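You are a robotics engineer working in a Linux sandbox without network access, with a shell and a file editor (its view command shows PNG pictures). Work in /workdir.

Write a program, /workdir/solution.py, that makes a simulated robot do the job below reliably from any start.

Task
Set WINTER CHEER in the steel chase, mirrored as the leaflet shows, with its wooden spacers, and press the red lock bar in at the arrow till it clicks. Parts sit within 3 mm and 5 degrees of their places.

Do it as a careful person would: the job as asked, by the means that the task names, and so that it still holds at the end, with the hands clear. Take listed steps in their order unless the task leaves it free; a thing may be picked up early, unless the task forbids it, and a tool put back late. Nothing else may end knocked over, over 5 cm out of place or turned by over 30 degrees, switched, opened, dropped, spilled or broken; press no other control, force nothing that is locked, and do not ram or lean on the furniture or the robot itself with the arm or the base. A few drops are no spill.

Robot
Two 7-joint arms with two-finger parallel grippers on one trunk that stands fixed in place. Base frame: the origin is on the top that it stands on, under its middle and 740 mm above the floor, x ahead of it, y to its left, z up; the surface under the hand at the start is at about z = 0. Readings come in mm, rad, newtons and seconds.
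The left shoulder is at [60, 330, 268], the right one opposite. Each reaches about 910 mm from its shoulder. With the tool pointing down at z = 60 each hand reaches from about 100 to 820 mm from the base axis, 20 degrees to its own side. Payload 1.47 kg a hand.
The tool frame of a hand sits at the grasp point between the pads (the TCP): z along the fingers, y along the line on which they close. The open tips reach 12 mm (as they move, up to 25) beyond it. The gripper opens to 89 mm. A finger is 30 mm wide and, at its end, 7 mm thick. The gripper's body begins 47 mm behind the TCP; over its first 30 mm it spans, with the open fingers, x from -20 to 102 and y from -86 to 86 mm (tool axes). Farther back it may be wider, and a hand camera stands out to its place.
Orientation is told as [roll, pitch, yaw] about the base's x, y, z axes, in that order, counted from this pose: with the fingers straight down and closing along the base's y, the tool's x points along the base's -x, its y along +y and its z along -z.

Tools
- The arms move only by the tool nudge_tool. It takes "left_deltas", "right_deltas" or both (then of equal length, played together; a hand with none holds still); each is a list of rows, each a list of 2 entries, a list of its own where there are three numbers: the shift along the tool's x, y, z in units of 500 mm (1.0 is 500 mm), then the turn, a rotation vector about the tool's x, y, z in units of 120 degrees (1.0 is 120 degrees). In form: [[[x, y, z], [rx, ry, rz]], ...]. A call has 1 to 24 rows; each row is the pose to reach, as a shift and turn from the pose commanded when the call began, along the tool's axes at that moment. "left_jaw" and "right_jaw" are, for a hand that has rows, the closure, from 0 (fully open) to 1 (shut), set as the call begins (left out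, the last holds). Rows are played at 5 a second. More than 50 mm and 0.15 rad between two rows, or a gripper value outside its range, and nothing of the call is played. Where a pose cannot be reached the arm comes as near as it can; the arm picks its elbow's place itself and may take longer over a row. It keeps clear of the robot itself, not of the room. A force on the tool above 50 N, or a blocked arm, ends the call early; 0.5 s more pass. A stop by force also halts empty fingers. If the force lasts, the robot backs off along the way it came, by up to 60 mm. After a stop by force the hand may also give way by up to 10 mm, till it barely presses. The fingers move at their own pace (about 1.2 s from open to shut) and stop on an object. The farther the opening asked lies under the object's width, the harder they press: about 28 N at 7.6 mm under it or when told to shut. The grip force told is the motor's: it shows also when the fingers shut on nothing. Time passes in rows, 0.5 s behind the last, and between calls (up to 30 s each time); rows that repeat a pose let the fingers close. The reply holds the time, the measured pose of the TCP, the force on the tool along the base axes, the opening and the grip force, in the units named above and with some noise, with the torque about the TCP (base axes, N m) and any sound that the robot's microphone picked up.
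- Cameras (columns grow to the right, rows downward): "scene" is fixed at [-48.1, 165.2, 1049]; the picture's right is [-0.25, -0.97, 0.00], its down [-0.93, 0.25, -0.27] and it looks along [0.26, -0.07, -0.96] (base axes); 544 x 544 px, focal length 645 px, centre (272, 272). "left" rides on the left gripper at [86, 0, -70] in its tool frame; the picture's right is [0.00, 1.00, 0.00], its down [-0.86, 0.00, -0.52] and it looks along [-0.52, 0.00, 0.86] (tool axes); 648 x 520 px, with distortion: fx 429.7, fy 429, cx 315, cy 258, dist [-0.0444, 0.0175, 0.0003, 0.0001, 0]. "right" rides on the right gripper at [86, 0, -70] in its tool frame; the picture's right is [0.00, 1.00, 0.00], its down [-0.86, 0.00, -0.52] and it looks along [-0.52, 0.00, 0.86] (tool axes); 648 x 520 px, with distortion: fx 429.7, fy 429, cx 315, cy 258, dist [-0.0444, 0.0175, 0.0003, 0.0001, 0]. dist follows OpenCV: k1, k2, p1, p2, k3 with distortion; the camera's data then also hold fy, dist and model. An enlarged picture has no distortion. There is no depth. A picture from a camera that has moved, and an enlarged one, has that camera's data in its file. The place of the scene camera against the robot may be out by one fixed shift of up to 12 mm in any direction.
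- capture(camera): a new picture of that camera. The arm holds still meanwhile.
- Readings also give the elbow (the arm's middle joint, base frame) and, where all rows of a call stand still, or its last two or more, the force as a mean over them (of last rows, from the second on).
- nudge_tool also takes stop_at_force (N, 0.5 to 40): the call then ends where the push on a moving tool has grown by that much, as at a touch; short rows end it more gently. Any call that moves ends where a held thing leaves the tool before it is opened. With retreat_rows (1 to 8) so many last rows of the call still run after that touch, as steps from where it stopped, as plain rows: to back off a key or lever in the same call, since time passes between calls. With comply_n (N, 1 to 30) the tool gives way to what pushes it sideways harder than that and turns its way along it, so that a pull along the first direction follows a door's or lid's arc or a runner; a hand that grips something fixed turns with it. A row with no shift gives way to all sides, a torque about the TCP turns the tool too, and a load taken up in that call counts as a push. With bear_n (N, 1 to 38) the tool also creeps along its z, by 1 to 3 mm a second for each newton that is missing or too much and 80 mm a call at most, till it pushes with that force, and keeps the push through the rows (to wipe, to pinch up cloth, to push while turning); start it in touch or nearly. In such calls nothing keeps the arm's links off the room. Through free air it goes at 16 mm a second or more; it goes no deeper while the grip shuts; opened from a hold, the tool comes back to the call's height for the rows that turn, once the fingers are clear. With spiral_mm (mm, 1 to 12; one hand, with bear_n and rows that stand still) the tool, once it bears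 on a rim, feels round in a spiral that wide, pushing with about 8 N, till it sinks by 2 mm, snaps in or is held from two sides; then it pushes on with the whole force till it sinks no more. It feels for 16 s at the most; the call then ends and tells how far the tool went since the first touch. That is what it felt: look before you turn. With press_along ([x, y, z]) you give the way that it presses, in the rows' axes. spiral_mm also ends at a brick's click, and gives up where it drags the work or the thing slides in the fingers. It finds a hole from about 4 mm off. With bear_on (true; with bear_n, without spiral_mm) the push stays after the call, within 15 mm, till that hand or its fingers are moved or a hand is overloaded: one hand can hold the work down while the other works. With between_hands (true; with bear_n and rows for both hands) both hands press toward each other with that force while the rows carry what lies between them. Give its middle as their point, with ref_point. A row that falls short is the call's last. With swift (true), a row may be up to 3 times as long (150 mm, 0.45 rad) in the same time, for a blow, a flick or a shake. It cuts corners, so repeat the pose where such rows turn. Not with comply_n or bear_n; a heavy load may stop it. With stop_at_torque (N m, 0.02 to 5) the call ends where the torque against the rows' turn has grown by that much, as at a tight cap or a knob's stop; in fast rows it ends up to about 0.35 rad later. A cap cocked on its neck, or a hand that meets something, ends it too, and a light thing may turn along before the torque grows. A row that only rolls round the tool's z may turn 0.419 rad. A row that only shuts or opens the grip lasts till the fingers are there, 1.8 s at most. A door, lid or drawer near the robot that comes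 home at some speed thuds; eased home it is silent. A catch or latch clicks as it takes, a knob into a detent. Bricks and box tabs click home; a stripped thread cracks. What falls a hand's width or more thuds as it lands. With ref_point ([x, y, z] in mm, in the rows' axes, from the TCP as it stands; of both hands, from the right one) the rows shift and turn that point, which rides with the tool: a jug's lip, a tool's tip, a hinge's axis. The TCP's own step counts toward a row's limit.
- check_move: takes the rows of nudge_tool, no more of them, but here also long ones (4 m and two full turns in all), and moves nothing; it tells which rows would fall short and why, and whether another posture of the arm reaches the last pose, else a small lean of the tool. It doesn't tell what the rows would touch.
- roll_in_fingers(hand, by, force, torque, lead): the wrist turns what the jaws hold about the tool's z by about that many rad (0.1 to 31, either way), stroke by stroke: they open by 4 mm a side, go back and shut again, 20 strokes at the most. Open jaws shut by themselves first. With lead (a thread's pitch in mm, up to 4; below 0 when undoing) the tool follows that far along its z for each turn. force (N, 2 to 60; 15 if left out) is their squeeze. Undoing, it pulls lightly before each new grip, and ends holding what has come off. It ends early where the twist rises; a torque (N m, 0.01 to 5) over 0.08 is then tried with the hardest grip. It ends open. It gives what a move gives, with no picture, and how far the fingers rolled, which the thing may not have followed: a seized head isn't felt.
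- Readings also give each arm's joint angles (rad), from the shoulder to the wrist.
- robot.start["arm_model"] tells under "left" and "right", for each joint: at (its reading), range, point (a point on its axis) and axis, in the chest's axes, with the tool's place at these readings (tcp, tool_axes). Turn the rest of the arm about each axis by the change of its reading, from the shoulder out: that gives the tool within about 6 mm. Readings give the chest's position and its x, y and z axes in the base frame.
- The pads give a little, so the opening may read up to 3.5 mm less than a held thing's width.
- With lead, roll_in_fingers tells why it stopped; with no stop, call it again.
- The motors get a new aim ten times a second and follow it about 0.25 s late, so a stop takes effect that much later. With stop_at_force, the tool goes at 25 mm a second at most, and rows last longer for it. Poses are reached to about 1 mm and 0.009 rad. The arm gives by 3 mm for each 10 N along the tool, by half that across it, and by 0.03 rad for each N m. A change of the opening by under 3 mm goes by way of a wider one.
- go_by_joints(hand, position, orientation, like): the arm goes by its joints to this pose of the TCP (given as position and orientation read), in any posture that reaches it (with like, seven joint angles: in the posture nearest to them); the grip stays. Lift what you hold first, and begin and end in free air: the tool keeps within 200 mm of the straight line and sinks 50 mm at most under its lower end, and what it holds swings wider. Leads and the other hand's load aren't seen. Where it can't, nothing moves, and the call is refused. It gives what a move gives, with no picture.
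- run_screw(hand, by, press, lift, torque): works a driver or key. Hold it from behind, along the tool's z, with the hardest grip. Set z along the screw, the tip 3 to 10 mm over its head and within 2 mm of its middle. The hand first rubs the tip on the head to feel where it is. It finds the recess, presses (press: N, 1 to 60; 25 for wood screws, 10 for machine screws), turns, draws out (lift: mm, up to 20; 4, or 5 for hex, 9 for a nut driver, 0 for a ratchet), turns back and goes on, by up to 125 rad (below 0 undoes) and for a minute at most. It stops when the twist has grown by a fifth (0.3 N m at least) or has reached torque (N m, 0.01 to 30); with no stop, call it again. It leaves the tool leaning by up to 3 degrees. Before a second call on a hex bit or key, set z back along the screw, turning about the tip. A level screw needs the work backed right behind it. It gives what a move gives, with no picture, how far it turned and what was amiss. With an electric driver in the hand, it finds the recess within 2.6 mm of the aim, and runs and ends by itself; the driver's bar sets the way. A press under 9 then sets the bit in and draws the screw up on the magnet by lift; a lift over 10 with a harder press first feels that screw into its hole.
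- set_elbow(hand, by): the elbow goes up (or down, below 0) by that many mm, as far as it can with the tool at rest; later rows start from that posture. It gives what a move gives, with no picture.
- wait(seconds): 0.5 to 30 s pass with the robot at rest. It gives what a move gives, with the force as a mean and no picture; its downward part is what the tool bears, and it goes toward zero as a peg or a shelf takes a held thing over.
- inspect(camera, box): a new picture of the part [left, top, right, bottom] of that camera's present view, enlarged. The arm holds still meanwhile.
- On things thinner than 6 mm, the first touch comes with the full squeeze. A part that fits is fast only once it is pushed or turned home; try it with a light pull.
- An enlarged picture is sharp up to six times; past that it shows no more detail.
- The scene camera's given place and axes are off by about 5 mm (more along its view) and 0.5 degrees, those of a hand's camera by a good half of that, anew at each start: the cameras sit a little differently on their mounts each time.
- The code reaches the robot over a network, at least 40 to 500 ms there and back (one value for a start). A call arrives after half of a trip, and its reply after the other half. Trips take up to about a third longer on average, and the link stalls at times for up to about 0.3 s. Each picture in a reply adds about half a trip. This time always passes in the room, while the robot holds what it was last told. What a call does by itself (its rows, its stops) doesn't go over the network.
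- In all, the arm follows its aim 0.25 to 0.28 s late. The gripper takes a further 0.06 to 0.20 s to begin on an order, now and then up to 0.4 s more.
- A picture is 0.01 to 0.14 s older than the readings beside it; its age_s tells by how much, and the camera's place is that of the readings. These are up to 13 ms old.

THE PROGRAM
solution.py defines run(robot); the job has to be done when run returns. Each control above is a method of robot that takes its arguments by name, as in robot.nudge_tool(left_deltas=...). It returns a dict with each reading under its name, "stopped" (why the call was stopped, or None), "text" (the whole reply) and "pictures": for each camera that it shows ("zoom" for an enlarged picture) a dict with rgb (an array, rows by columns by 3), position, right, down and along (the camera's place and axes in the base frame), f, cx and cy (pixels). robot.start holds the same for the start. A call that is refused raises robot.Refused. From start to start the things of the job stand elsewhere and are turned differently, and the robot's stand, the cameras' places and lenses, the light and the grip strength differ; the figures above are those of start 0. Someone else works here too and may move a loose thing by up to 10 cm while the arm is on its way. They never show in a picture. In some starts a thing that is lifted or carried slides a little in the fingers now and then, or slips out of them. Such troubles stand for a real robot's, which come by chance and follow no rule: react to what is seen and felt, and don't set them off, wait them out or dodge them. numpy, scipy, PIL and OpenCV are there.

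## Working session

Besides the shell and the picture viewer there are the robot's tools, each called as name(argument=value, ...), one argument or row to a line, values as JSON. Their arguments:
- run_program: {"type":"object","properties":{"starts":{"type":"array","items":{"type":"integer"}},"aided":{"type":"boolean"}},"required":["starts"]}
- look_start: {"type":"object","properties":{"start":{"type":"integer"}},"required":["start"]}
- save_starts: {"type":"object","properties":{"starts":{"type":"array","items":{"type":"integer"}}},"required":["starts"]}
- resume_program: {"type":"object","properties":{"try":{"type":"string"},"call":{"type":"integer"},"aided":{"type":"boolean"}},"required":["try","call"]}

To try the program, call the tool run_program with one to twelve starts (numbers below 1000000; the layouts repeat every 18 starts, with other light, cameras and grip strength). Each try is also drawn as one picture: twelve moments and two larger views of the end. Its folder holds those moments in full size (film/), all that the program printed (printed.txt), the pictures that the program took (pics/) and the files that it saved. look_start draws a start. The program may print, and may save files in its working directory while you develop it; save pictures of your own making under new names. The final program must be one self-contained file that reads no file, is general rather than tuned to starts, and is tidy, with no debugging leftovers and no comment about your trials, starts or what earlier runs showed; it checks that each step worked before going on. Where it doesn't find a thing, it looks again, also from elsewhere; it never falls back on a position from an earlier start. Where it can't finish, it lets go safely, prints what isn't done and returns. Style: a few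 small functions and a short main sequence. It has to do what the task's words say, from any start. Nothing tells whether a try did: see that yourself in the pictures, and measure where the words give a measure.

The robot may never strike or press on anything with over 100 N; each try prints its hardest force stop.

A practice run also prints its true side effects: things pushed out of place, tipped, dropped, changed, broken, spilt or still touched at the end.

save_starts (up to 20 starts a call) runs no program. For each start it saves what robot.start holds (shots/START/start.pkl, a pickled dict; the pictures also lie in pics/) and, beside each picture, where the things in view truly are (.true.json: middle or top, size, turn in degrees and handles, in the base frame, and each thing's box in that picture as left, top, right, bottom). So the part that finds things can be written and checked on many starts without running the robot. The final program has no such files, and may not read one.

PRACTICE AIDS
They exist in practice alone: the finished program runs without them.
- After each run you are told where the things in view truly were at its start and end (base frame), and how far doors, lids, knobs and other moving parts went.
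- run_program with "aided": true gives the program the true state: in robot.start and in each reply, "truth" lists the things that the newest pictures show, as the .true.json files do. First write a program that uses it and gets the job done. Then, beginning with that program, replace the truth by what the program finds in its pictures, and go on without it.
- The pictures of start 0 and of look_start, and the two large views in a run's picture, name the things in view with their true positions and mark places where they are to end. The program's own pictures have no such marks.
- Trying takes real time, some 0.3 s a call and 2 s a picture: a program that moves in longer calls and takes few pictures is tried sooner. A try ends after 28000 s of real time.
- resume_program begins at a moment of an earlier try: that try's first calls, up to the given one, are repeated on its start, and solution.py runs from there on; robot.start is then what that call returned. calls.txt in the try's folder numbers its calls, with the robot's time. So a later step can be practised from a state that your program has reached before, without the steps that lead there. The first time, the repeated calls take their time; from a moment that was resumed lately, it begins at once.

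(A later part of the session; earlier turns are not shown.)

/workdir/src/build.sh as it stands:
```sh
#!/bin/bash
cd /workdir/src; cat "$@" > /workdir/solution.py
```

View /workdir/my/a.png

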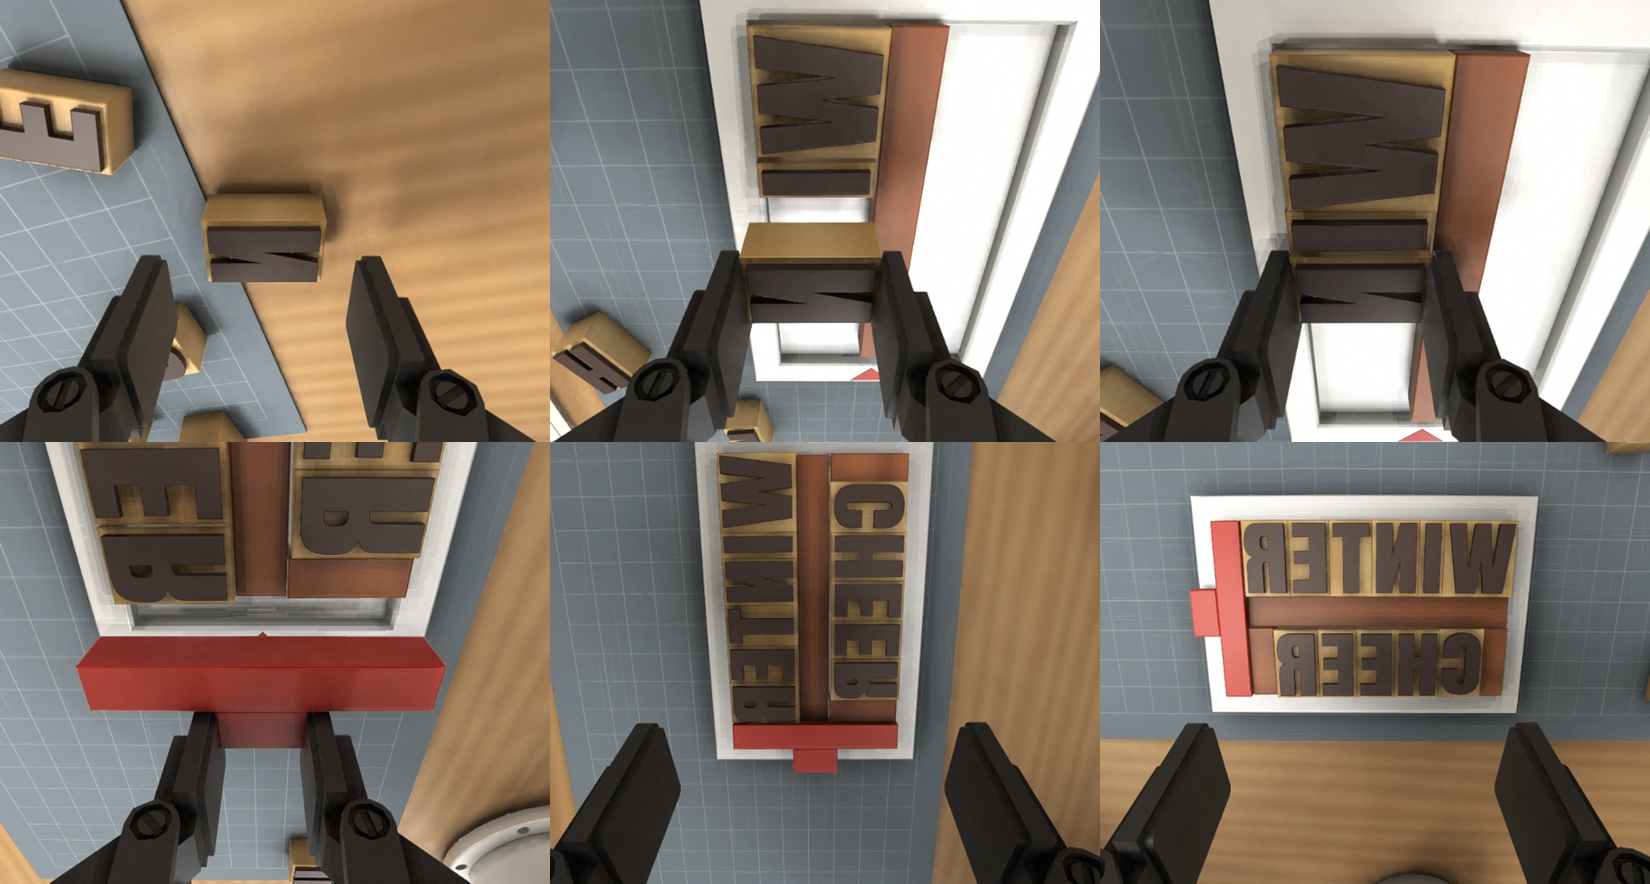

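```bash
cd /workdir/runs/011_start3; awk '/PLAN lock/{f=1} f' log.txt | grep -E " at |in hand|stopped" | head -14 | cut -c1-210; grep -c heard log.txt; grep " at " log.txt | grep -v None | cut -c1-400 | head -5; grep "in hand" log.txt | sed -E 's/\([^)]*\) / /' | cut -d' ' -f4- | paste - - ; grep -E "chase chase" log.txt | sed -E 's/\([^)]*\) / /' | cut -d' ' -f4- | paste - -
```

```text
927 in hand lock bar(346.9 353.5 41.9 / -0.0 -2.6 97.5) 0.99 0.89; change (0.8 0.3 -0.0 / 0.3 -2.5 -0.2)
930 in hand lock bar(261.2 128.5 41.9 / -0.5 -0.6 -89.3) 0.98 0.89; change (0.2 0.0 0.2 / -0.4 -0.5 0.5)
934 at (-5, 0, 26) (-5.1 0.7 26.2 / -0.2 0.1 0.2) None
937 at (-5, 0, 10) (-5.3 -0.1 9.9 / 0.3 -0.3 0.1) None
942 at (0.6, 0, 10) (0.2 0.2 10.5 / 0.0 -0.3 -0.1) None
947 at (0.2, 0, 9) (0.0 0.0 9.4 / -0.1 -0.3 0.2) None
949 nudge left 1132.0 [0.73 0.04 7.28] -> [261.1 141.4  47.1] [-0.009, -0.052, 1.574] F [-0.1  1.5 -1.2] w 28.2 24.9 stopped in row 3 (left hand): the force on the tool changed by as much as was asked; the comm
949 at (0.2, 0, 2) (-0.2 -0.1 4.3 / 0.0 -0.1 0.1) stopped in row 3 (left hand): the force on the tool changed by as much as was asked; the commanded pose now lies on the row's line, as far along as the tool got
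962 nudge left 1156.6 [ 0.04  1.74 20.46] -> [260.4 118.6  52.5] [-0.058, -0.005, -3.135] F [0.4 0.2 0.7] w 0.2 23.0 heard: snap | stopped in row 14 (left hand): the force on the tool changed by as much as was 
964 nudge left 1158.7 [ 0.71  1.09 10.88] -> [260.2 118.5  52.5] [-0.059, 0.0, -3.138] F [ 0.9 -0.4  0.7] w 0.2 22.9 stopped in row 6 (left hand): the force on the tool changed by as much as was asked; the comm
966 nudge left 1161.1 [ 0.86  1.   10.89] -> [261.3 119.   52.7] [-0.059, 0.0, -3.138] F [0.  1.5 1.2] w 0.2 22.8 stopped in row 7 (left hand): the force on the tool changed by as much as was asked; the command
1
341 at (-3, 0, np.float64(1.311976701744392)) (-3.9 -0.5 5.9 / 0.0 0.1 -0.2) stopped in row 3 (right hand): the force on the tool changed by as much as was asked; the commanded pose now lies on the row's line, as far along as the tool got
441 at (-3, 0, np.float64(1.5586499396145044)) (-4.2 0.1 5.1 / 0.1 -0.3 -0.1) stopped in row 3 (right hand): the force on the tool changed by as much as was asked; the commanded pose now lies on the row's line, as far along as the tool got
949 at (0.2, 0, 2) (-0.2 -0.1 4.3 / 0.0 -0.1 0.1) stopped in row 3 (left hand): the force on the tool changed by as much as was asked; the commanded pose now lies on the row's line, as far along as the tool got
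spacing bar 0.93 0.97; change (-0.1 -0.8 -1.1 / -0.2 0.9 0.3)	spacing bar 0.86 0.92; change (-0.2 -0.1 -0.4 / -0.5 0.3 0.0)
W 0.92 0.77; change (0.7 0.9 -0.1 / 0.4 -0.6 -0.2)	W 0.93 0.72; change (-0.6 -0.1 0.3 / -0.2 0.7 0.1)
I 0.97 0.89; change (1.4 -0.3 -0.7 / -0.1 -2.1 0.4)	I 0.97 0.93; change (-0.1 -0.1 -0.0 / -0.4 0.2 -0.5)
N 0.86 0.72; change (0.0 0.3 0.0 / 0.1 -0.1 0.4)	N 0.87 0.79; change (-0.4 0.2 -0.3 / 0.8 0.3 -0.7)
T 0.93 0.92; change (1.2 0.1 -0.9 / -0.1 -0.8 -0.1)	T 0.92 0.87; change (0.1 -0.2 -0.1 / -0.7 -0.3 -0.5)
E 0.96 0.89; change (1.2 1.2 -0.9 / -0.3 -0.3 -0.2)	E 0.95 0.88; change (-0.2 0.1 -0.1 / 0.1 0.1 0.2)
R 0.89 0.81; change (1.2 0.1 -0.8 / -0.4 -0.5 0.3)	R 0.92 0.81; change (-0.0 0.1 -0.0 / 0.2 0.1 0.3)
spacer 0.93 0.90; change (-0.1 -0.3 -0.7 / -0.2 -3.9 0.2)	spacer 0.71 0.90; change (-0.3 0.1 -0.1 / -0.1 0.0 -0.4)
C 0.93 0.73; change (-0.9 -1.0 -0.8 / -0.4 -0.3 0.9)	C 0.93 0.69; change (-0.6 0.3 -0.5 / 1.1 0.4 -1.1)
H 0.92 0.80; change (1.3 0.2 -0.7 / 0.8 -0.4 -0.1)	H 0.94 0.83; change (-0.4 -0.1 0.3 / -0.2 0.1 -0.1)
E 0.93 0.88; change (1.1 0.3 -0.6 / 0.2 -0.8 -0.2)	E 0.95 0.90; change (0.1 -0.1 -0.2 / -0.2 0.1 -0.1)
E 0.93 0.84; change (-1.0 0.1 -0.7 / 0.0 1.4 0.2)	E 0.94 0.81; change (-0.8 -0.4 -0.8 / 0.3 1.2 0.4)
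E 0.94 0.77; change (0.5 0.2 0.4 / 0.5 -0.3 -0.5)	R 0.84 0.84; change (-1.4 -0.2 -0.3 / 0.6 5.8 0.1)
R 0.82 0.82; change (-0.2 0.1 -0.4 / 0.4 -0.1 -0.2)	spacer 0.93 0.87; change (0.1 -0.7 0.0 / 0.1 -3.1 0.3)
spacer 0.90 0.83; change (-0.5 0.1 -0.2 / 0.6 -0.8 -0.9)	lock bar 0.99 0.89; change (0.8 0.3 -0.0 / 0.3 -2.5 -0.2)
lock bar 0.98 0.89; change (0.2 0.0 0.2 / -0.4 -0.5 0.5)	
0.95 0.91; change (-0.3 -2.5 0.2 / 0.1 0.4 -0.4)	0.96 1.00; change (0.5 -0.5 -0.4 / 0.0 -0.1 0.4)
0.93 0.91; change (-0.5 0.3 0.3 / -0.4 0.0 0.0)	0.00 1.00; change (-0.7 0.0 0.1 / -0.4 -0.1 -0.5)
0.94 0.90; change (0.5 0.0 -0.1 / 0.4 0.3 0.1)	0.00 0.89; change (-1.9 0.6 0.1 / -0.2 0.0 0.0)
0.94 0.88; change (1.8 -0.6 -0.0 / 0.3 -0.0 0.0)	0.89 0.87; change (0.1 -0.3 0.1 / -0.0 -0.8 0.0)
0.95 0.89; change (0.3 0.3 -0.1 / 0.2 0.8 0.0)	0.80 0.83; change (-0.3 0.3 -0.1 / -0.2 0.0 -0.1)
0.95 0.88; change (-0.1 -0.4 0.1 / 0.0 -0.0 0.0)	0.87 0.81; change (-1.3 -0.2 -0.2 / -0.1 0.0 -0.0)
0.94 0.90; change (1.4 0.2 0.1 / 0.1 -0.1 0.0)	0.85 0.83; change (-0.5 -0.4 -0.2 / -0.1 0.1 -0.0)
0.94 0.89; change (0.5 0.5 0.3 / 0.1 -0.1 0.0)	0.86 0.92; change (1.1 -0.3 -0.6 / -0.6 -0.8 0.1)
0.94 0.91; change (-0.7 0.2 0.7 / 0.7 0.8 -0.0)	0.83 0.81; change (-0.3 -0.4 -0.2 / -0.3 -0.4 0.4)
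0.92 0.91; change (0.1 0.3 -0.1 / 0.1 0.1 0.0)	0.00 0.97; change (-6.2 0.1 0.3 / 0.6 0.2 -0.4)
0.93 0.90; change (6.2 -0.0 0.1 / -0.5 -0.0 0.0)	0.00 0.98; change (-0.1 -0.2 -0.1 / -0.2 0.2 -0.0)
0.93 0.91; change (-0.1 0.2 -0.0 / 0.2 -0.1 0.0)	0.00 0.92; change (0.6 -0.7 -0.1 / -0.3 -0.2 0.5)
0.88 0.90; change (-0.6 0.4 0.0 / 0.2 -0.0 -0.0)	0.00 0.97; change (1.1 0.2 -0.1 / 0.3 -0.1 0.1)
0.93 0.90; change (-1.0 -0.1 0.0 / -0.1 0.1 -0.1)	0.00 1.00; change (-1.1 -0.4 -0.1 / -0.1 -0.2 -0.1)
0.88 0.90; change (1.1 0.6 -0.0 / -0.1 0.1 0.0)	0.00 1.00; change (0.0 -0.3 -0.1 / -0.0 -0.3 -0.1)
0.83 0.76; change (0.3 0.2 0.2 / -0.0 0.3 0.1)	0.88 1.00; change (-0.4 -0.0 -0.2 / -0.0 -0.1 -0.0)
```

```bash
cd /workdir/src; wc -l *.py; cat mk.sh; cat a_head.py b_shapes.py
```

```text
  102 a_head.py
  145 b_shapes.py
  262 c_arm.py
  195 d_view.py
  221 e_find.py
  342 f_hand.py
    7 x_find.py
   34 x_shapes.py
   33 x_survey.py
   28 z_debug.py
 1369 total
#!/bin/bash
cd /workdir/src; ./build.sh [a-w]_*.py z_debug.py; cd ..; python3 -c "import solution"
"""Set WINTER CHEER in the steel chase and lock it with the red bar.

Lengths are in mm and angles in rad. A pose is a 4 x 4 matrix in the base frame.
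"""
import contextlib
import functools
import heapq
import itertools
from dataclasses import dataclass, field, replace

import cv2
import numpy as np
from scipy import ndimage
from scipy.spatial.transform import Rotation

RANDOM = np.random.default_rng(0)


class Trouble(Exception):
    """A step did not work out."""


# ---------------------------------------------------------------- geometry

X, Y, Z = range(3)


def turn(axis, angle):
    """Pose (or array of poses) turned about one coordinate axis."""
    angle = np.asarray(angle, float)
    i, j = (axis + 1) % 3, (axis + 2) % 3
    pose = np.zeros(angle.shape + (4, 4))
    pose[..., axis, axis] = pose[..., 3, 3] = 1
    pose[..., i, i] = pose[..., j, j] = np.cos(angle)
    pose[..., j, i] = np.sin(angle)
    pose[..., i, j] = -pose[..., j, i]
    return pose


def shift(x=0.0, y=0.0, z=0.0):
    pose = np.eye(4)
    pose[:3, 3] = x, y, z
    return pose


def flat(x, y, z, yaw):
    return shift(x, y, z) @ turn(Z, yaw)


def twist(step):
    """Pose of a shift and a rotation vector."""
    pose = shift(*step[:3])
    pose[:3, :3] = cv2.Rodrigues(np.array(step[3:], float))[0]
    return pose


def untwist(pose):
    return np.r_[pose[:3, 3], Rotation.from_matrix(pose[:3, :3]).as_rotvec()]


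def inv(pose):
    return np.linalg.inv(pose)


def apply(pose, points):
    points = np.asarray(points, float)
    return points @ np.swapaxes(pose[..., :3, :3], -1, -2) + (pose[:3, 3] if pose.ndim == 2 else pose[..., None, :3, 3])


def yaw_of(pose):
    return np.arctan2(pose[1, 0], pose[0, 0])


def apart(a, b):
    """Distance of two poses across the table."""
    return np.linalg.norm(a[:2, 3] - b[:2, 3])


def norm(vectors):
    return np.sqrt((vectors * vectors).sum(-1))


def grid(*axes):
    return np.stack(np.meshgrid(*axes, indexing="ij"), -1).reshape(-1, len(axes)).astype(float)


def box_distance(points, low, high):
    """Distance of points from a box, below zero inside it."""
    out = np.maximum(np.subtract(low, points), np.subtract(points, high))
    return norm(np.maximum(out, 0)) + np.minimum(out.max(-1), 0)


def box_crossed(eye, points, low, high, beyond=False):
    """Whether the line of sight to each point passes through a box before it gets there (or beyond it)."""
    rays = points - eye
    length = norm(rays)
    slope = length[:, None] / np.where(rays == 0, 1e-9, rays)
    first, second = (np.add(low, 0.05) - eye) * slope, (np.subtract(high, 0.05) - eye) * slope
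    enter, leave = np.minimum(first, second).max(1), np.maximum(first, second).min(1)
    return (enter < leave) & (beyond | (enter < length))


# ---------------------------------------------------------------- the parts

GLYPHS = {  # outlines of the mirrored letters, as x y pairs; F, M and U are spares
    "W": "-18.2 19 -9.3 19 -6.8 -4.9 -4.2 19 4.2 19 6.8 -4.9 9.3 19 18.2 19 13.2 -19 2.3 -19 0 -.7 -2.3 -19 -13.2 -19",
    "I": "-4.4 19 4.4 19 4.4 -19 -4.4 -19",
    "N": "-11.2 19 -2.4 19 -2.4 .9 2 19 11.2 19 11.2 -19 2.3 -19 2.3 .1 -2.4 -19 -11.2 -19",
    "T": "-9.9 19 9.9 19 9.9 11.8 4.5 11.8 4.5 -19 -4.5 -19 -4.5 11.8 -9.9 11.8",
    "E": "-8.9 19 9.35 19 9.35 -19 -9.35 -19 -9.35 -11.8 .2 -11.8 .2 -2.8 -8.5 -2.8 -8.5 4.2 .2 4.2 .2 11.8 -8.9 11.8",
    "R": "11.15 19 11.15 -19 1.9 -19 1.9 -1.5 -.8 -2.1 -1.7 -4.3 -1.7 -19 -10.6 -19 -10.6 -4.8 -9.6 -1 -6.7 .9 "
         "-10.2 3.5 -11.15 8.4 -10.8 12.8 -9.4 16.5 -6.8 18.4 -3 19 | 1.9 12.1 -1.3 11.8 -2.4 8.4 -1.3 5.2 1.9 4.9",
    "C": "-11 4 -11 9 -10.3 13.4 -8.2 16.5 -4.8 18.4 0 19 4.8 18.4 8.2 16.5 10.3 13.4 11 9 11 -9 10.3 -13.4 8.2 -16.5 "
         "4.8 -18.4 0 -19 -4.8 -18.4 -8.2 -16.5 -10.3 -13.4 -11 -9 -11 -2.65 -2.25 -2.65 -2.25 -9.5 -1.6 -11.6 0 -12.3 "
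         "1.6 -11.6 2.25 -9.5 2.25 9.5 1.6 11.7 0 12.4 -1.6 11.7 -2.25 9.5 -2.25 4",
    "H": "-11.2 19 -2.25 19 -2.25 5.4 2.25 5.4 2.25 19 11.2 19 11.2 -19 2.25 -19 2.25 -1.6 -2.25 -1.6 -2.25 -19 "
         "-11.2 -19",
    "F": "-9.1 19 9.1 19 9.1 -19 0 -19 0 -1.7 -8.7 -1.7 -8.7 5.5 0 5.5 0 11.7 -9.1 11.7",
    "M": "-17.85 19 -3.85 19 0 -4 3.85 19 17.85 19 17.85 -19 9.6 -19 9.6 8.3 4 -19 -4 -19 -9.6 8.3 -9.6 -19 -17.85 -19",
    "U": "-11 19 -2.3 19 -2.3 -9.5 -1.6 -11.6 0 -12.3 1.6 -11.6 2.3 -9.5 2.3 19 11 19 11 -8 10.3 -13 8.2 -16.4 "
         "4.8 -18.4 0 -19 -4.8 -18.4 -8.2 -16.4 -10.3 -13 -11 -8"}
LETTER_LENGTH, LETTER_BODY, LETTER_HEIGHT = 42.0, 20.4, 23.0
FLOOR, RIM, POCKET = 8.0, 16.0, np.array([85.6, 51.8])  # the chase's heights, and half the size of its opening
ARROW = np.array([(-100, -12), (-88, 0), (-100, 12)])
RED, TAN, WHITE, WOOD = (1, -1.8, 0.8), (0, 1, -1), (0, 0, 1), (1, 0, -1)  # weights on log R, G, B for a colour


def prism_edges(outline, low, high, spacing):
    """Rows of point, direction and the two face normals, along the edges of an anticlockwise outline's prism."""
    up, rows = np.array([0, 0, 1.0]), []
    corners = np.c_[outline, np.full(len(outline), low)]
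    sides = np.roll(corners, -1, 0) - corners
    normals = np.cross(sides, up) / norm(sides)[:, None]
    for corner, side, normal, before in zip(corners, sides, normals, np.roll(normals, 1, 0)):
        rise = (high - low) * up
        for start, way, face in ((corner, side, -up), (corner + rise, side, up), (corner, rise, before)):
            count = int(norm(way) / spacing)
            rows += [(start + way * (i + 0.7) / (count + 0.4), way / norm(way), normal, face) for i in range(count)]
    return np.array(rows)


class Shape:
    """A part made of boxes. Its frame stands in the middle of its foot, turned like the chase once it is set."""

    def __init__(self, name, boxes, colour, symmetric=False):
        self.name, self.boxes, self.colour, self.symmetric = name, np.array(boxes, float), colour, symmetric
        self.corners = np.concatenate([grid(*box.T) for box in self.boxes])
        self.size = np.ptp(self.corners, axis=0)
        self.solids = self.boxes
        spacing = 1.2 + self.size.max() / 70
        self.edges = np.concatenate([prism_edges(grid(*box.T[:2])[[0, 2, 3, 1]], *box[:, Z], spacing) for box in self.boxes])
        self.plan = grid(*[np.arange(-r, r + 0.1, 2 * r / round(2 * r / spacing)) for r in self.size[:2] / 2 + 4.4], [0])
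        self.outside = np.min([box_distance(self.plan[:, :2], *box[:, :2]) for box in self.boxes], 0)

    def distance(self, points):
        return np.min([box_distance(points, *box) for box in self.solids], 0)

    def covers(self, eye, points, beyond=False):
        return np.any([box_crossed(eye, points, *box, beyond) for box in self.boxes], 0)

    def pattern(self, eye):
        """Points that show the part's colour (1) and points that do not (0), seen from the eye."""
        top = (0, 0, self.size[Z])
        face, ring = self.plan[self.outside < -0.5] + top, self.plan[self.outside > 0.5]
        ring = np.r_[ring, ring + top]
        ring = ring[~self.covers(eye, ring, beyond=True)]
        return np.r_[face, ring], np.r_[np.ones(len(face)), np.zeros(len(ring))]

    def edge_weights(self, eye):
        """How much each edge point counts, seen from the eye; edges at the foot lie in shadow."""
        points = self.edges[:, 0]
        facing = np.einsum("nfi,ni->nf", self.edges[:, 2:], eye - points) > 0
        return facing.any(1) * ~self.covers(eye, points) * np.where(points[:, Z] > 0, 1, 0.3)


class Letter(Shape):
    """A tan block with a dark letter raised on it."""

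    def __init__(self, name):
        outlines = [np.array(text.split(), float).reshape(-1, 2)[::-1] for text in GLYPHS[name].split("|")]
        half = np.array([max(outlines[0][:, X].max() + 2, 7), LETTER_LENGTH / 2])
        super().__init__(name, [((*-half, 0), (*half, LETTER_BODY))], TAN, symmetric=name in "IN")
        self.edges = np.concatenate([self.edges] + [prism_edges(o, LETTER_BODY, LETTER_HEIGHT, 2) for o in outlines])
        self.ink = cv2.fillPoly(np.zeros((300, 300), np.uint8), [np.int32(o * 5 + 150.5) for o in outlines], 1)
        self.ink = cv2.erode(self.ink, np.ones((3, 3), np.uint8)) > 0
        self.plan = self.plan[self.outside < -0.5]
        self.solids = np.r_[self.boxes, [((*2 - half, LETTER_BODY), (*half - 2, LETTER_HEIGHT))]]

    def inked(self, points):
        column, row = np.clip(points[:, :2] * 5 + 150.5, 0, 299).astype(int).T
        return self.ink[row, column]

    def covers(self, eye, points, beyond=False):
        rays = (eye - points) / np.maximum(eye[Z] - points[:, 2:], 1e-3)
        behind = [self.inked(points + rays * (z - points[:, 2:])) for z in np.linspace(LETTER_BODY + 1, LETTER_HEIGHT, 3)]
        return super().covers(eye, points, beyond) | (np.any(behind, 0) & (points[:, Z] < LETTER_BODY + 1))

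    def pattern(self, eye):
        dark, light = self.plan[self.inked(self.plan)] + (0, 0, LETTER_HEIGHT), self.plan + (0, 0, LETTER_BODY)
        light = light[~self.inked(light) & ~self.covers(eye, light)]
        return np.r_[light, dark], np.r_[np.ones(len(light)), np.zeros(len(dark))]

    def edge_weights(self, eye):
        points = self.edges[:, 0]
        crease = (np.einsum("nfi,ni->nf", self.edges[:, 2:], eye - points) > 0).all(1)
        return super().edge_weights(eye) * np.where(crease, 0.5 * (points[:, Z] <= LETTER_BODY), 1)


class Chase(Shape):
    """The steel frame, known by its outer edges and its arrow."""

    def __init__(self):
        super().__init__("chase", [((-100.6, -66.8, 0), (100.6, 66.8, RIM))], WHITE)
        arrow = prism_edges(ARROW, RIM - 1, RIM + 0.2, 1.5)
        self.edges = np.r_[self.edges, arrow[arrow[:, 0, Z] > RIM]]
        self.plan, self.outside = self.plan[self.outside > -8], self.outside[self.outside > -8]

    def distance(self, points):
        return np.maximum(super().distance(points), -box_distance(points, (*-POCKET, FLOOR), (*POCKET, 1000)))


LETTERS = {name: Letter(name) for name in GLYPHS}
SPACER = Shape("spacer", [((-7.4, -21, 0), (7.4, 21, 18))], RED, symmetric=True)
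BAR = Shape("spacing bar", [((-77.4, -9, 0), (77.4, 9, 15))], RED, symmetric=True)
LOCK = Shape("lock bar", [((0, -51.5, 0), (16, 51.5, 20)), ((-16, -14, 8), (0, 14, 20))], RED)
CHASE = Chase()


@dataclass(eq=False)
class Part:
    shape: Shape
    pose: np.ndarray
    likeness: float = 0.0  # how well its pattern matched
    support: float = 0.0  # the share of its edges that were found

    @property
    def score(self):
        return (self.likeness + self.support) / 2

    @property
    def top(self):
        return apply(self.pose, (0, 0, self.shape.size[Z]))

    def distance(self, points):
        return self.shape.distance(apply(inv(self.pose), points))
```

```bash
cd /workdir/src; cat c_arm.py
```

```text
# ---------------------------------------------------------------- the arms' build

DOWN = turn(Y, np.pi)
SHOULDERS = {"left": (60, 330, 268), "right": (60, -330, 268)}
JOINT_SIGNS = {"left": np.array([-1, 1, -1, 1, -1, 1, -1]), "right": np.ones(7)}
JOINT_OFFSETS = [(0, 0, 0), (0, 0, 0), (0, 0, 293), (52.5, 0, 0), (-77.5, 0, 342.5), (0, 0, 0), (-76, 0, 246.8)]
JOINT_LOW = np.array([-2.8, -1.85, -2.8, 0.6, -2.8, -1.5, -2.8])
JOINT_HIGH = np.array([2.8, 1.85, 2.8, 3.08, 2.8, 2.9, 2.8])
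PARKED = np.array([0.1, -0.2, 0, 1.0, 0, 1.5, 0])
CAPSULES = [  # link, one end, other end, radius, number of spheres
    (0, (0, 0, -250), (0, 0, 0), 54, 7), (1, (0, 85, 0), (0, 85, 110), 54, 3), (1, (0, 0, 115), (0, 0, 225), 50, 3),
    (3, (0, 25, 0), (0, -80, 0), 55, 3), (3, (-40, -75, 50), (-77, -70, 100), 53, 2),
    (3, (-77, 0, 100), (-77, 0, 200), 49, 3), (4, (0, -45, -80), (0, -50, 0), 47, 3),
    (5, (0, 0, 0), (-76, 0, 0), 49, 3), (5, (-76, 0, 45), (-76, 0, 90), 46, 2),
    (6, (0, -20, -115), (0, 20, -115), 40, 2), (6, (0, -26, -72), (0, 26, -72), 32, 3),
    (6, (-38, 0, -95), (-38, 0, -120), 24, 2), (6, (55, 0, -105), (92, 0, -80), 22, 2)]
SPHERES = [(link, np.linspace(a, b, n)) for link, a, b, _, n in CAPSULES]
RADII = np.r_[np.repeat([c[3] for c in CAPSULES], [c[4] for c in CAPSULES]), [14, 17, 16] * 2]
UPPER_ARM, HAND = slice(0, 13), slice(21, None)
MAST = np.r_[[(0, 0, 25)], np.linspace((0, 0, 110), (-190, 0, 800), 20)]
MAST_RADII = np.r_[56, [24] * 20]
MAST_PLATE = (-110, -26, 86), (73, 26, 107)
FULL_OPENING = 89.0


def tip_depth(opening):
    """How far the finger tips reach beyond the TCP."""
    return np.interp(opening, [0, 17, 30, 41, 49, 58, 67, 78, 89], [24.5, 25.3, 24.9, 24, 23.1, 21.5, 19.4, 16.3, 12.2])


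def link_poses(side, joints):
    angles = joints * JOINT_SIGNS[side] + [0, 0, 0, 0, 0, 0, np.pi]
    poses = [shift(*SHOULDERS[side])]
    for j, offset in enumerate(JOINT_OFFSETS):
        poses.append(poses[-1] @ shift(*offset) @ turn(Y if j % 2 else Z, angles[..., j]))
    return poses[1:]


def arm_spheres(side, joints, opening):
    """Centres of the spheres, of RADII, that cover an arm."""
    links = link_poses(side, joints)
    tip = tip_depth(opening)
    finger = np.array([(0, 44 + opening / 3, tip - 75), (0, opening / 2 + 9, tip - 46), (0, opening / 2 + 2, tip - 17)])
    parts = SPHERES + [(6, finger), (6, finger * (1, -1, 1))]
    return np.concatenate([apply(links[link], centres) for link, centres in parts], -2)


def postures(side, tool):
    """Joint angles that put the tool at this pose, sampled over the last joint's range."""
    q7, wrist_branch, lean = grid(np.arange(-2.8, 2.8, 0.04), (1, -1), (1, -1)).T
    hand = tool @ turn(Z, -q7 - np.pi) @ inv(shift(*JOINT_OFFSETS[6]))
    reach = np.einsum("nij,ni->nj", hand[:, :3, :3], hand[:, :3, 3] - SHOULDERS[side])
    (ax, _, az), (bx, _, bz) = np.add(*JOINT_OFFSETS[2:4]), JOINT_OFFSETS[4]
    upper, lower = np.hypot(ax, az), np.hypot(bx, bz)
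    with np.errstate(invalid="ignore"):
        bend = np.arccos((norm(reach) ** 2 - upper ** 2 - lower ** 2) / (2 * upper * lower))
        q4 = bend + np.arctan2(ax, az) - np.arctan2(bx, bz)
        across, along = bx + ax * np.cos(q4) - az * np.sin(q4), bz + ax * np.sin(q4) + az * np.cos(q4)
        rx, ry, rz = reach.T
        q6 = np.arctan2(-rx, rz) + wrist_branch * np.arccos(along / np.hypot(rx, rz))
        q5 = np.arctan2(-ry * across, (rx * np.cos(q6) + rz * np.sin(q6)) * across)
        arm = hand @ turn(Y, -q6) @ turn(Z, -q5) @ turn(Y, -q4)
        q2 = lean * np.arccos(arm[:, 2, 2])
        q1, q3 = np.arctan2(lean * arm[:, 1, 2], lean * arm[:, 0, 2]), np.arctan2(lean * arm[:, 2, 1], -lean * arm[:, 2, 0])
        joints = (np.c_[q1, q2, q3, q4, q5, q6, q7] * JOINT_SIGNS[side] + np.pi) % (2 * np.pi) - np.pi
        return joints[((joints > JOINT_LOW) & (joints < JOINT_HIGH)).all(1)]


# ---------------------------------------------------------------- moving without touching

MAT_SIZE = np.array([283.0, 652.0])
LEAFLET_HEIGHT, LEAFLET_LEAN = 268, 0.51
CLUTTER = 36  # nothing that lies on the table or in the chase is higher


@dataclass
class Room:
    """What stands round the work. Until it has been seen, it is taken to be as near as it can be."""
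    wall: np.ndarray = field(default_factory=lambda: shift(y=-475))  # its y points into the room
    leaflet: np.ndarray = field(default_factory=lambda: shift(400))  # the middle of its foot, x pointing behind it
    leaflet_half: float = 2000.0
    mat: np.ndarray = field(default_factory=lambda: shift(300))

    def distance(self, points):
        depth, along, height = np.moveaxis(apply(inv(self.leaflet), points), -1, 0)
        face = np.maximum(height * np.sin(LEAFLET_LEAN) - depth * np.cos(LEAFLET_LEAN), height - LEAFLET_HEIGHT)
        leaflet = box_distance(np.stack([face, along], -1), (-1e4, -self.leaflet_half), (0, self.leaflet_half))
        next_place = box_distance(apply(inv(self.mat), points), (-150, MAT_SIZE[Y] / 2 + 160, 0), (500, 2000, 270))
        back_wall = 200 - depth + 200 * (self.leaflet_half > 1000)
        return np.minimum.reduce([apply(inv(self.wall), points)[..., Y], leaflet, next_place, back_wall])

    def ground(self, points):
        """Height of the mat or of the bare table under points."""
        return np.where((abs(apply(inv(self.mat), points)[..., :2]) < MAT_SIZE / 2).all(-1), 0.0, -2.0)


def sphere_gap(centres, radii, others, other_radii):
    gaps = norm(centres[..., :, None, :] - others[..., None, :, :]) - radii[:, None] - other_radii
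    return gaps.min((-1, -2))


class Arm:
    """One arm with its gripper, camera and latest readings."""

    def __init__(self, robot, side, room):
        self.robot, self.side, self.room = robot, side, room
        self.other = None
        self.load = np.zeros((0, 3))  # corners of what it holds, in the tool's frame
        self.camera_fix = np.zeros(7)
        self.read(robot.start)

    def read(self, reply):
        self.reply = reply
        self.tool = shift(*reply[self.side + "_position"])
        self.tool[:3, :3] = Rotation.from_euler("xyz", reply[self.side + "_orientation"]).as_matrix() @ DOWN[:3, :3]
        self.joints = np.array(reply[self.side + "_joint angles"])
        self.force = np.array(reply[self.side + "_ft_force"])
        self.opening = reply[self.side + "_width"]

    def spheres(self):
        return arm_spheres(self.side, self.joints, self.opening)

    def clearance(self, joints, opening=None, other_joints=PARKED):
        """Least gap to the room and to the robot itself, for each row of joint angles."""
        own = arm_spheres(self.side, joints, self.opening if opening is None else opening)
        others = np.r_[arm_spheres(self.other.side, other_joints, FULL_OPENING), MAST]
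        body = np.concatenate([own, apply(link_poses(self.side, joints)[6], self.load)], -2)
        radii = np.r_[RADII, np.full(len(self.load), 2)]
        fixed = np.minimum(self.room.distance(body), box_distance(body, *MAST_PLATE))
        return np.minimum.reduce([
            (fixed - radii).min(-1), (own[:, 7:-6, Z] - RADII[7:-6]).min(-1) - CLUTTER / 2,
            sphere_gap(body, radii, others, np.r_[RADII, MAST_RADII]),
            sphere_gap(own[:, HAND], RADII[HAND], own[:, UPPER_ARM], RADII[UPPER_ARM])])

    def best_posture(self, tools, opening=None, like=None):
        """Cost and joint angles of the best posture for the first of some nearby tool poses, or None."""
        joints = postures(self.side, tools[0])
        if like is None:
            cost = joints ** 2 @ (0.15, 0.1, 0.25, 0, 0.25, 0, 0.05)
        else:
            cost = norm(joints - like) ** 2
        order = np.argsort(cost)[:70]
        joints, cost, gap = joints[order], cost[order], np.inf
        for tool in tools:
            there = postures(self.side, tool)
            if not len(joints) or not len(there):
                return None
            steps = norm(joints[:, None] - there)
            gap = np.minimum(gap, np.where(steps.min(1) < 0.9, self.clearance(there[steps.argmin(1)], opening), -1))
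        cost = np.where(gap > 3, cost + np.maximum(30 - gap, 0) / 10, np.inf)
        return (cost.min(), joints[cost.argmin()]) if np.isfinite(cost.min()) else None

    def lowest(self, joints):
        """Height of the lowest finger tip or held corner."""
        reach = self.opening / 2 + 7
        tips = grid((-15, 15), (-reach, reach), [tip_depth(self.opening)])
        return apply(link_poses(self.side, joints)[6], np.r_[tips, self.load])[..., Z].min(-1)

    def leg_is_free(self, start, goal):
        way = np.linspace(start, goal, 4 + int(abs(goal - start).max() / 0.06))
        gap, low = self.clearance(way, other_joints=self.other.joints), self.lowest(way)
        return gap.min() > min(9, gap[0], gap[-1]) - 1.5 and low.min() > min(CLUTTER + 2, low[0], low[-1]) - 2

    def detours(self, goal):
        """Postures by way of which the goal may be reached, each with a cost for its height."""
        middle = (self.joints + goal) / 2
        ends = [link_poses(self.side, joints)[6] for joints in (self.joints, middle, goal)]
        ends[1][Z, 3] = (ends[0][Z, 3] + ends[2][Z, 3]) / 2
        for (like, tool), rise in itertools.product(zip((self.joints, middle, goal), ends), (8, 70, 200)):
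            hub = tool.copy()
            hub[:2, 3] = 290, SHOULDERS[self.side][Y] / 6
            for pose in (tool, hub):
                found = self.best_posture([shift(z=rise) @ pose], like=like)
                if found:
                    yield found[1], rise / 100
        yield np.r_[PARKED[:6], middle[6]], 4

    def route(self, goal):
        """Postures to pass, joined by free straight legs in joint space."""
        if self.leg_is_free(self.joints, goal):
            return [goal]
        nodes = [(self.joints, 0), (goal, 0), *self.detours(goal)]
        queue, reached = [(0, 0, [0])], set()
        while queue:
            _, cost, way = heapq.heappop(queue)
            here = nodes[way[-1]][0]
            if way[-1] in reached or (len(way) > 1 and not self.leg_is_free(nodes[way[-2]][0], here)):
                continue
            if way[-1] == 1:
                return [nodes[i][0] for i in way[1:]]
            reached.add(way[-1])
            for i, (joints, toll) in enumerate(nodes):
                further = cost + norm(joints - here) + toll + 0.3
                heapq.heappush(queue, (further + norm(goal - joints), further, way + [i]))
        raise Trouble(f"the {self.side} arm has no free way")

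    def run_leg(self, goal):
        """Go straight in joint space, in pieces short enough to be taken as they are planned."""
        start, middle, end = link_poses(self.side, np.linspace(self.joints, goal, 3))[6]
        pieces = 1 + int(np.sqrt(norm((middle - (start + end) / 2)[:3, 3] * (1, 1, 2)) / 90))
        for joints in np.linspace(self.joints, goal, pieces + 1)[1:]:
            tool = link_poses(self.side, joints)[6]
            angles = Rotation.from_matrix((tool @ DOWN)[:3, :3]).as_euler("xyz")
            try:
                self.read(self.robot.go_by_joints(hand=self.side, position=tool[:3, 3].tolist(),
                                                  orientation=angles.tolist(), like=joints.tolist()))
            except self.robot.Refused as refusal:
                raise Trouble(f"the {self.side} arm cannot go there: {refusal}") from None
            log('leg', self.side, self.reply['clock'], joints, 'off', abs(joints - self.joints).max())  #DEBUG
            if self.reply["stopped"]:
                raise Trouble(self.reply["stopped"])

    def park(self):
        if abs(self.joints - PARKED)[[1, 3, 5]].max() > 0.3:
            for joints in self.route(PARKED):
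                self.run_leg(joints)

    def travel(self, goal):
        """Move through free air to a posture, with the other arm out of the way."""
        self.other.park()
        for joints in self.route(goal):
            self.run_leg(joints)

    def nudge(self, step, row_length=20.0, rest=0, opening=None, **options):
        """Shift and turn the tool by a step in its own axes. Tells why it stopped early, if it did."""
        count = int(np.clip(np.ceil(max(norm(step[:3]) / row_length, norm(step[3:]) / 0.1)), 1, 24 - rest))
        unit = np.reshape(step, (2, 3)) / [[500], [np.radians(120)]]
        options[self.side + "_deltas"] = [(unit * min((i + 1) / count, 1)).tolist() for i in range(count + rest)]
        if opening is not None:
            options[self.side + "_jaw"] = float(np.clip(1 - opening / FULL_OPENING, 0, 1))
        self.read(self.robot.nudge_tool(**options))
        log('nudge', self.side, self.reply['clock'], step[:3], '->', self.tool[:3, 3], self.reply[self.side + '_orientation'], 'F', self.force, 'w', self.opening, self.reply[self.side + '_grip_force'], extra(self.reply))  #DEBUG
        return self.reply["stopped"]

    def move(self, tool, **options):
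        """Move the tool straight to a nearby pose."""
        return self.nudge(untwist(inv(self.tool) @ tool), **options)

    def settle(self, tool, **options):
        """Move the tool straight to a nearby pose and take out what error remains."""
        for _ in range(4):
            stopped = self.move(tool, **options)
            error = untwist(inv(self.tool) @ tool)
            if stopped or (norm(error[:3]) < 0.4 and norm(error[3:]) < 0.005):
                break
        log('settled', error * (1, 1, 1, 1e3, 1e3, 1e3))  #DEBUG
        return stopped

    def set_opening(self, opening):
        self.nudge(np.zeros(6), rest=2, opening=opening)

    def picture(self, box=None):
        """A new view from the hand's camera, enlarged to a box if one is given."""
        if box is None:
            reply = self.robot.capture(camera=self.side)
        else:
            reply = self.robot.inspect(camera=self.side, box=[int(edge) for edge in box])
        view = View(reply["pictures"][self.side if box is None else "zoom"], self)
        keep(view, reply)  #DEBUG
        return view
```

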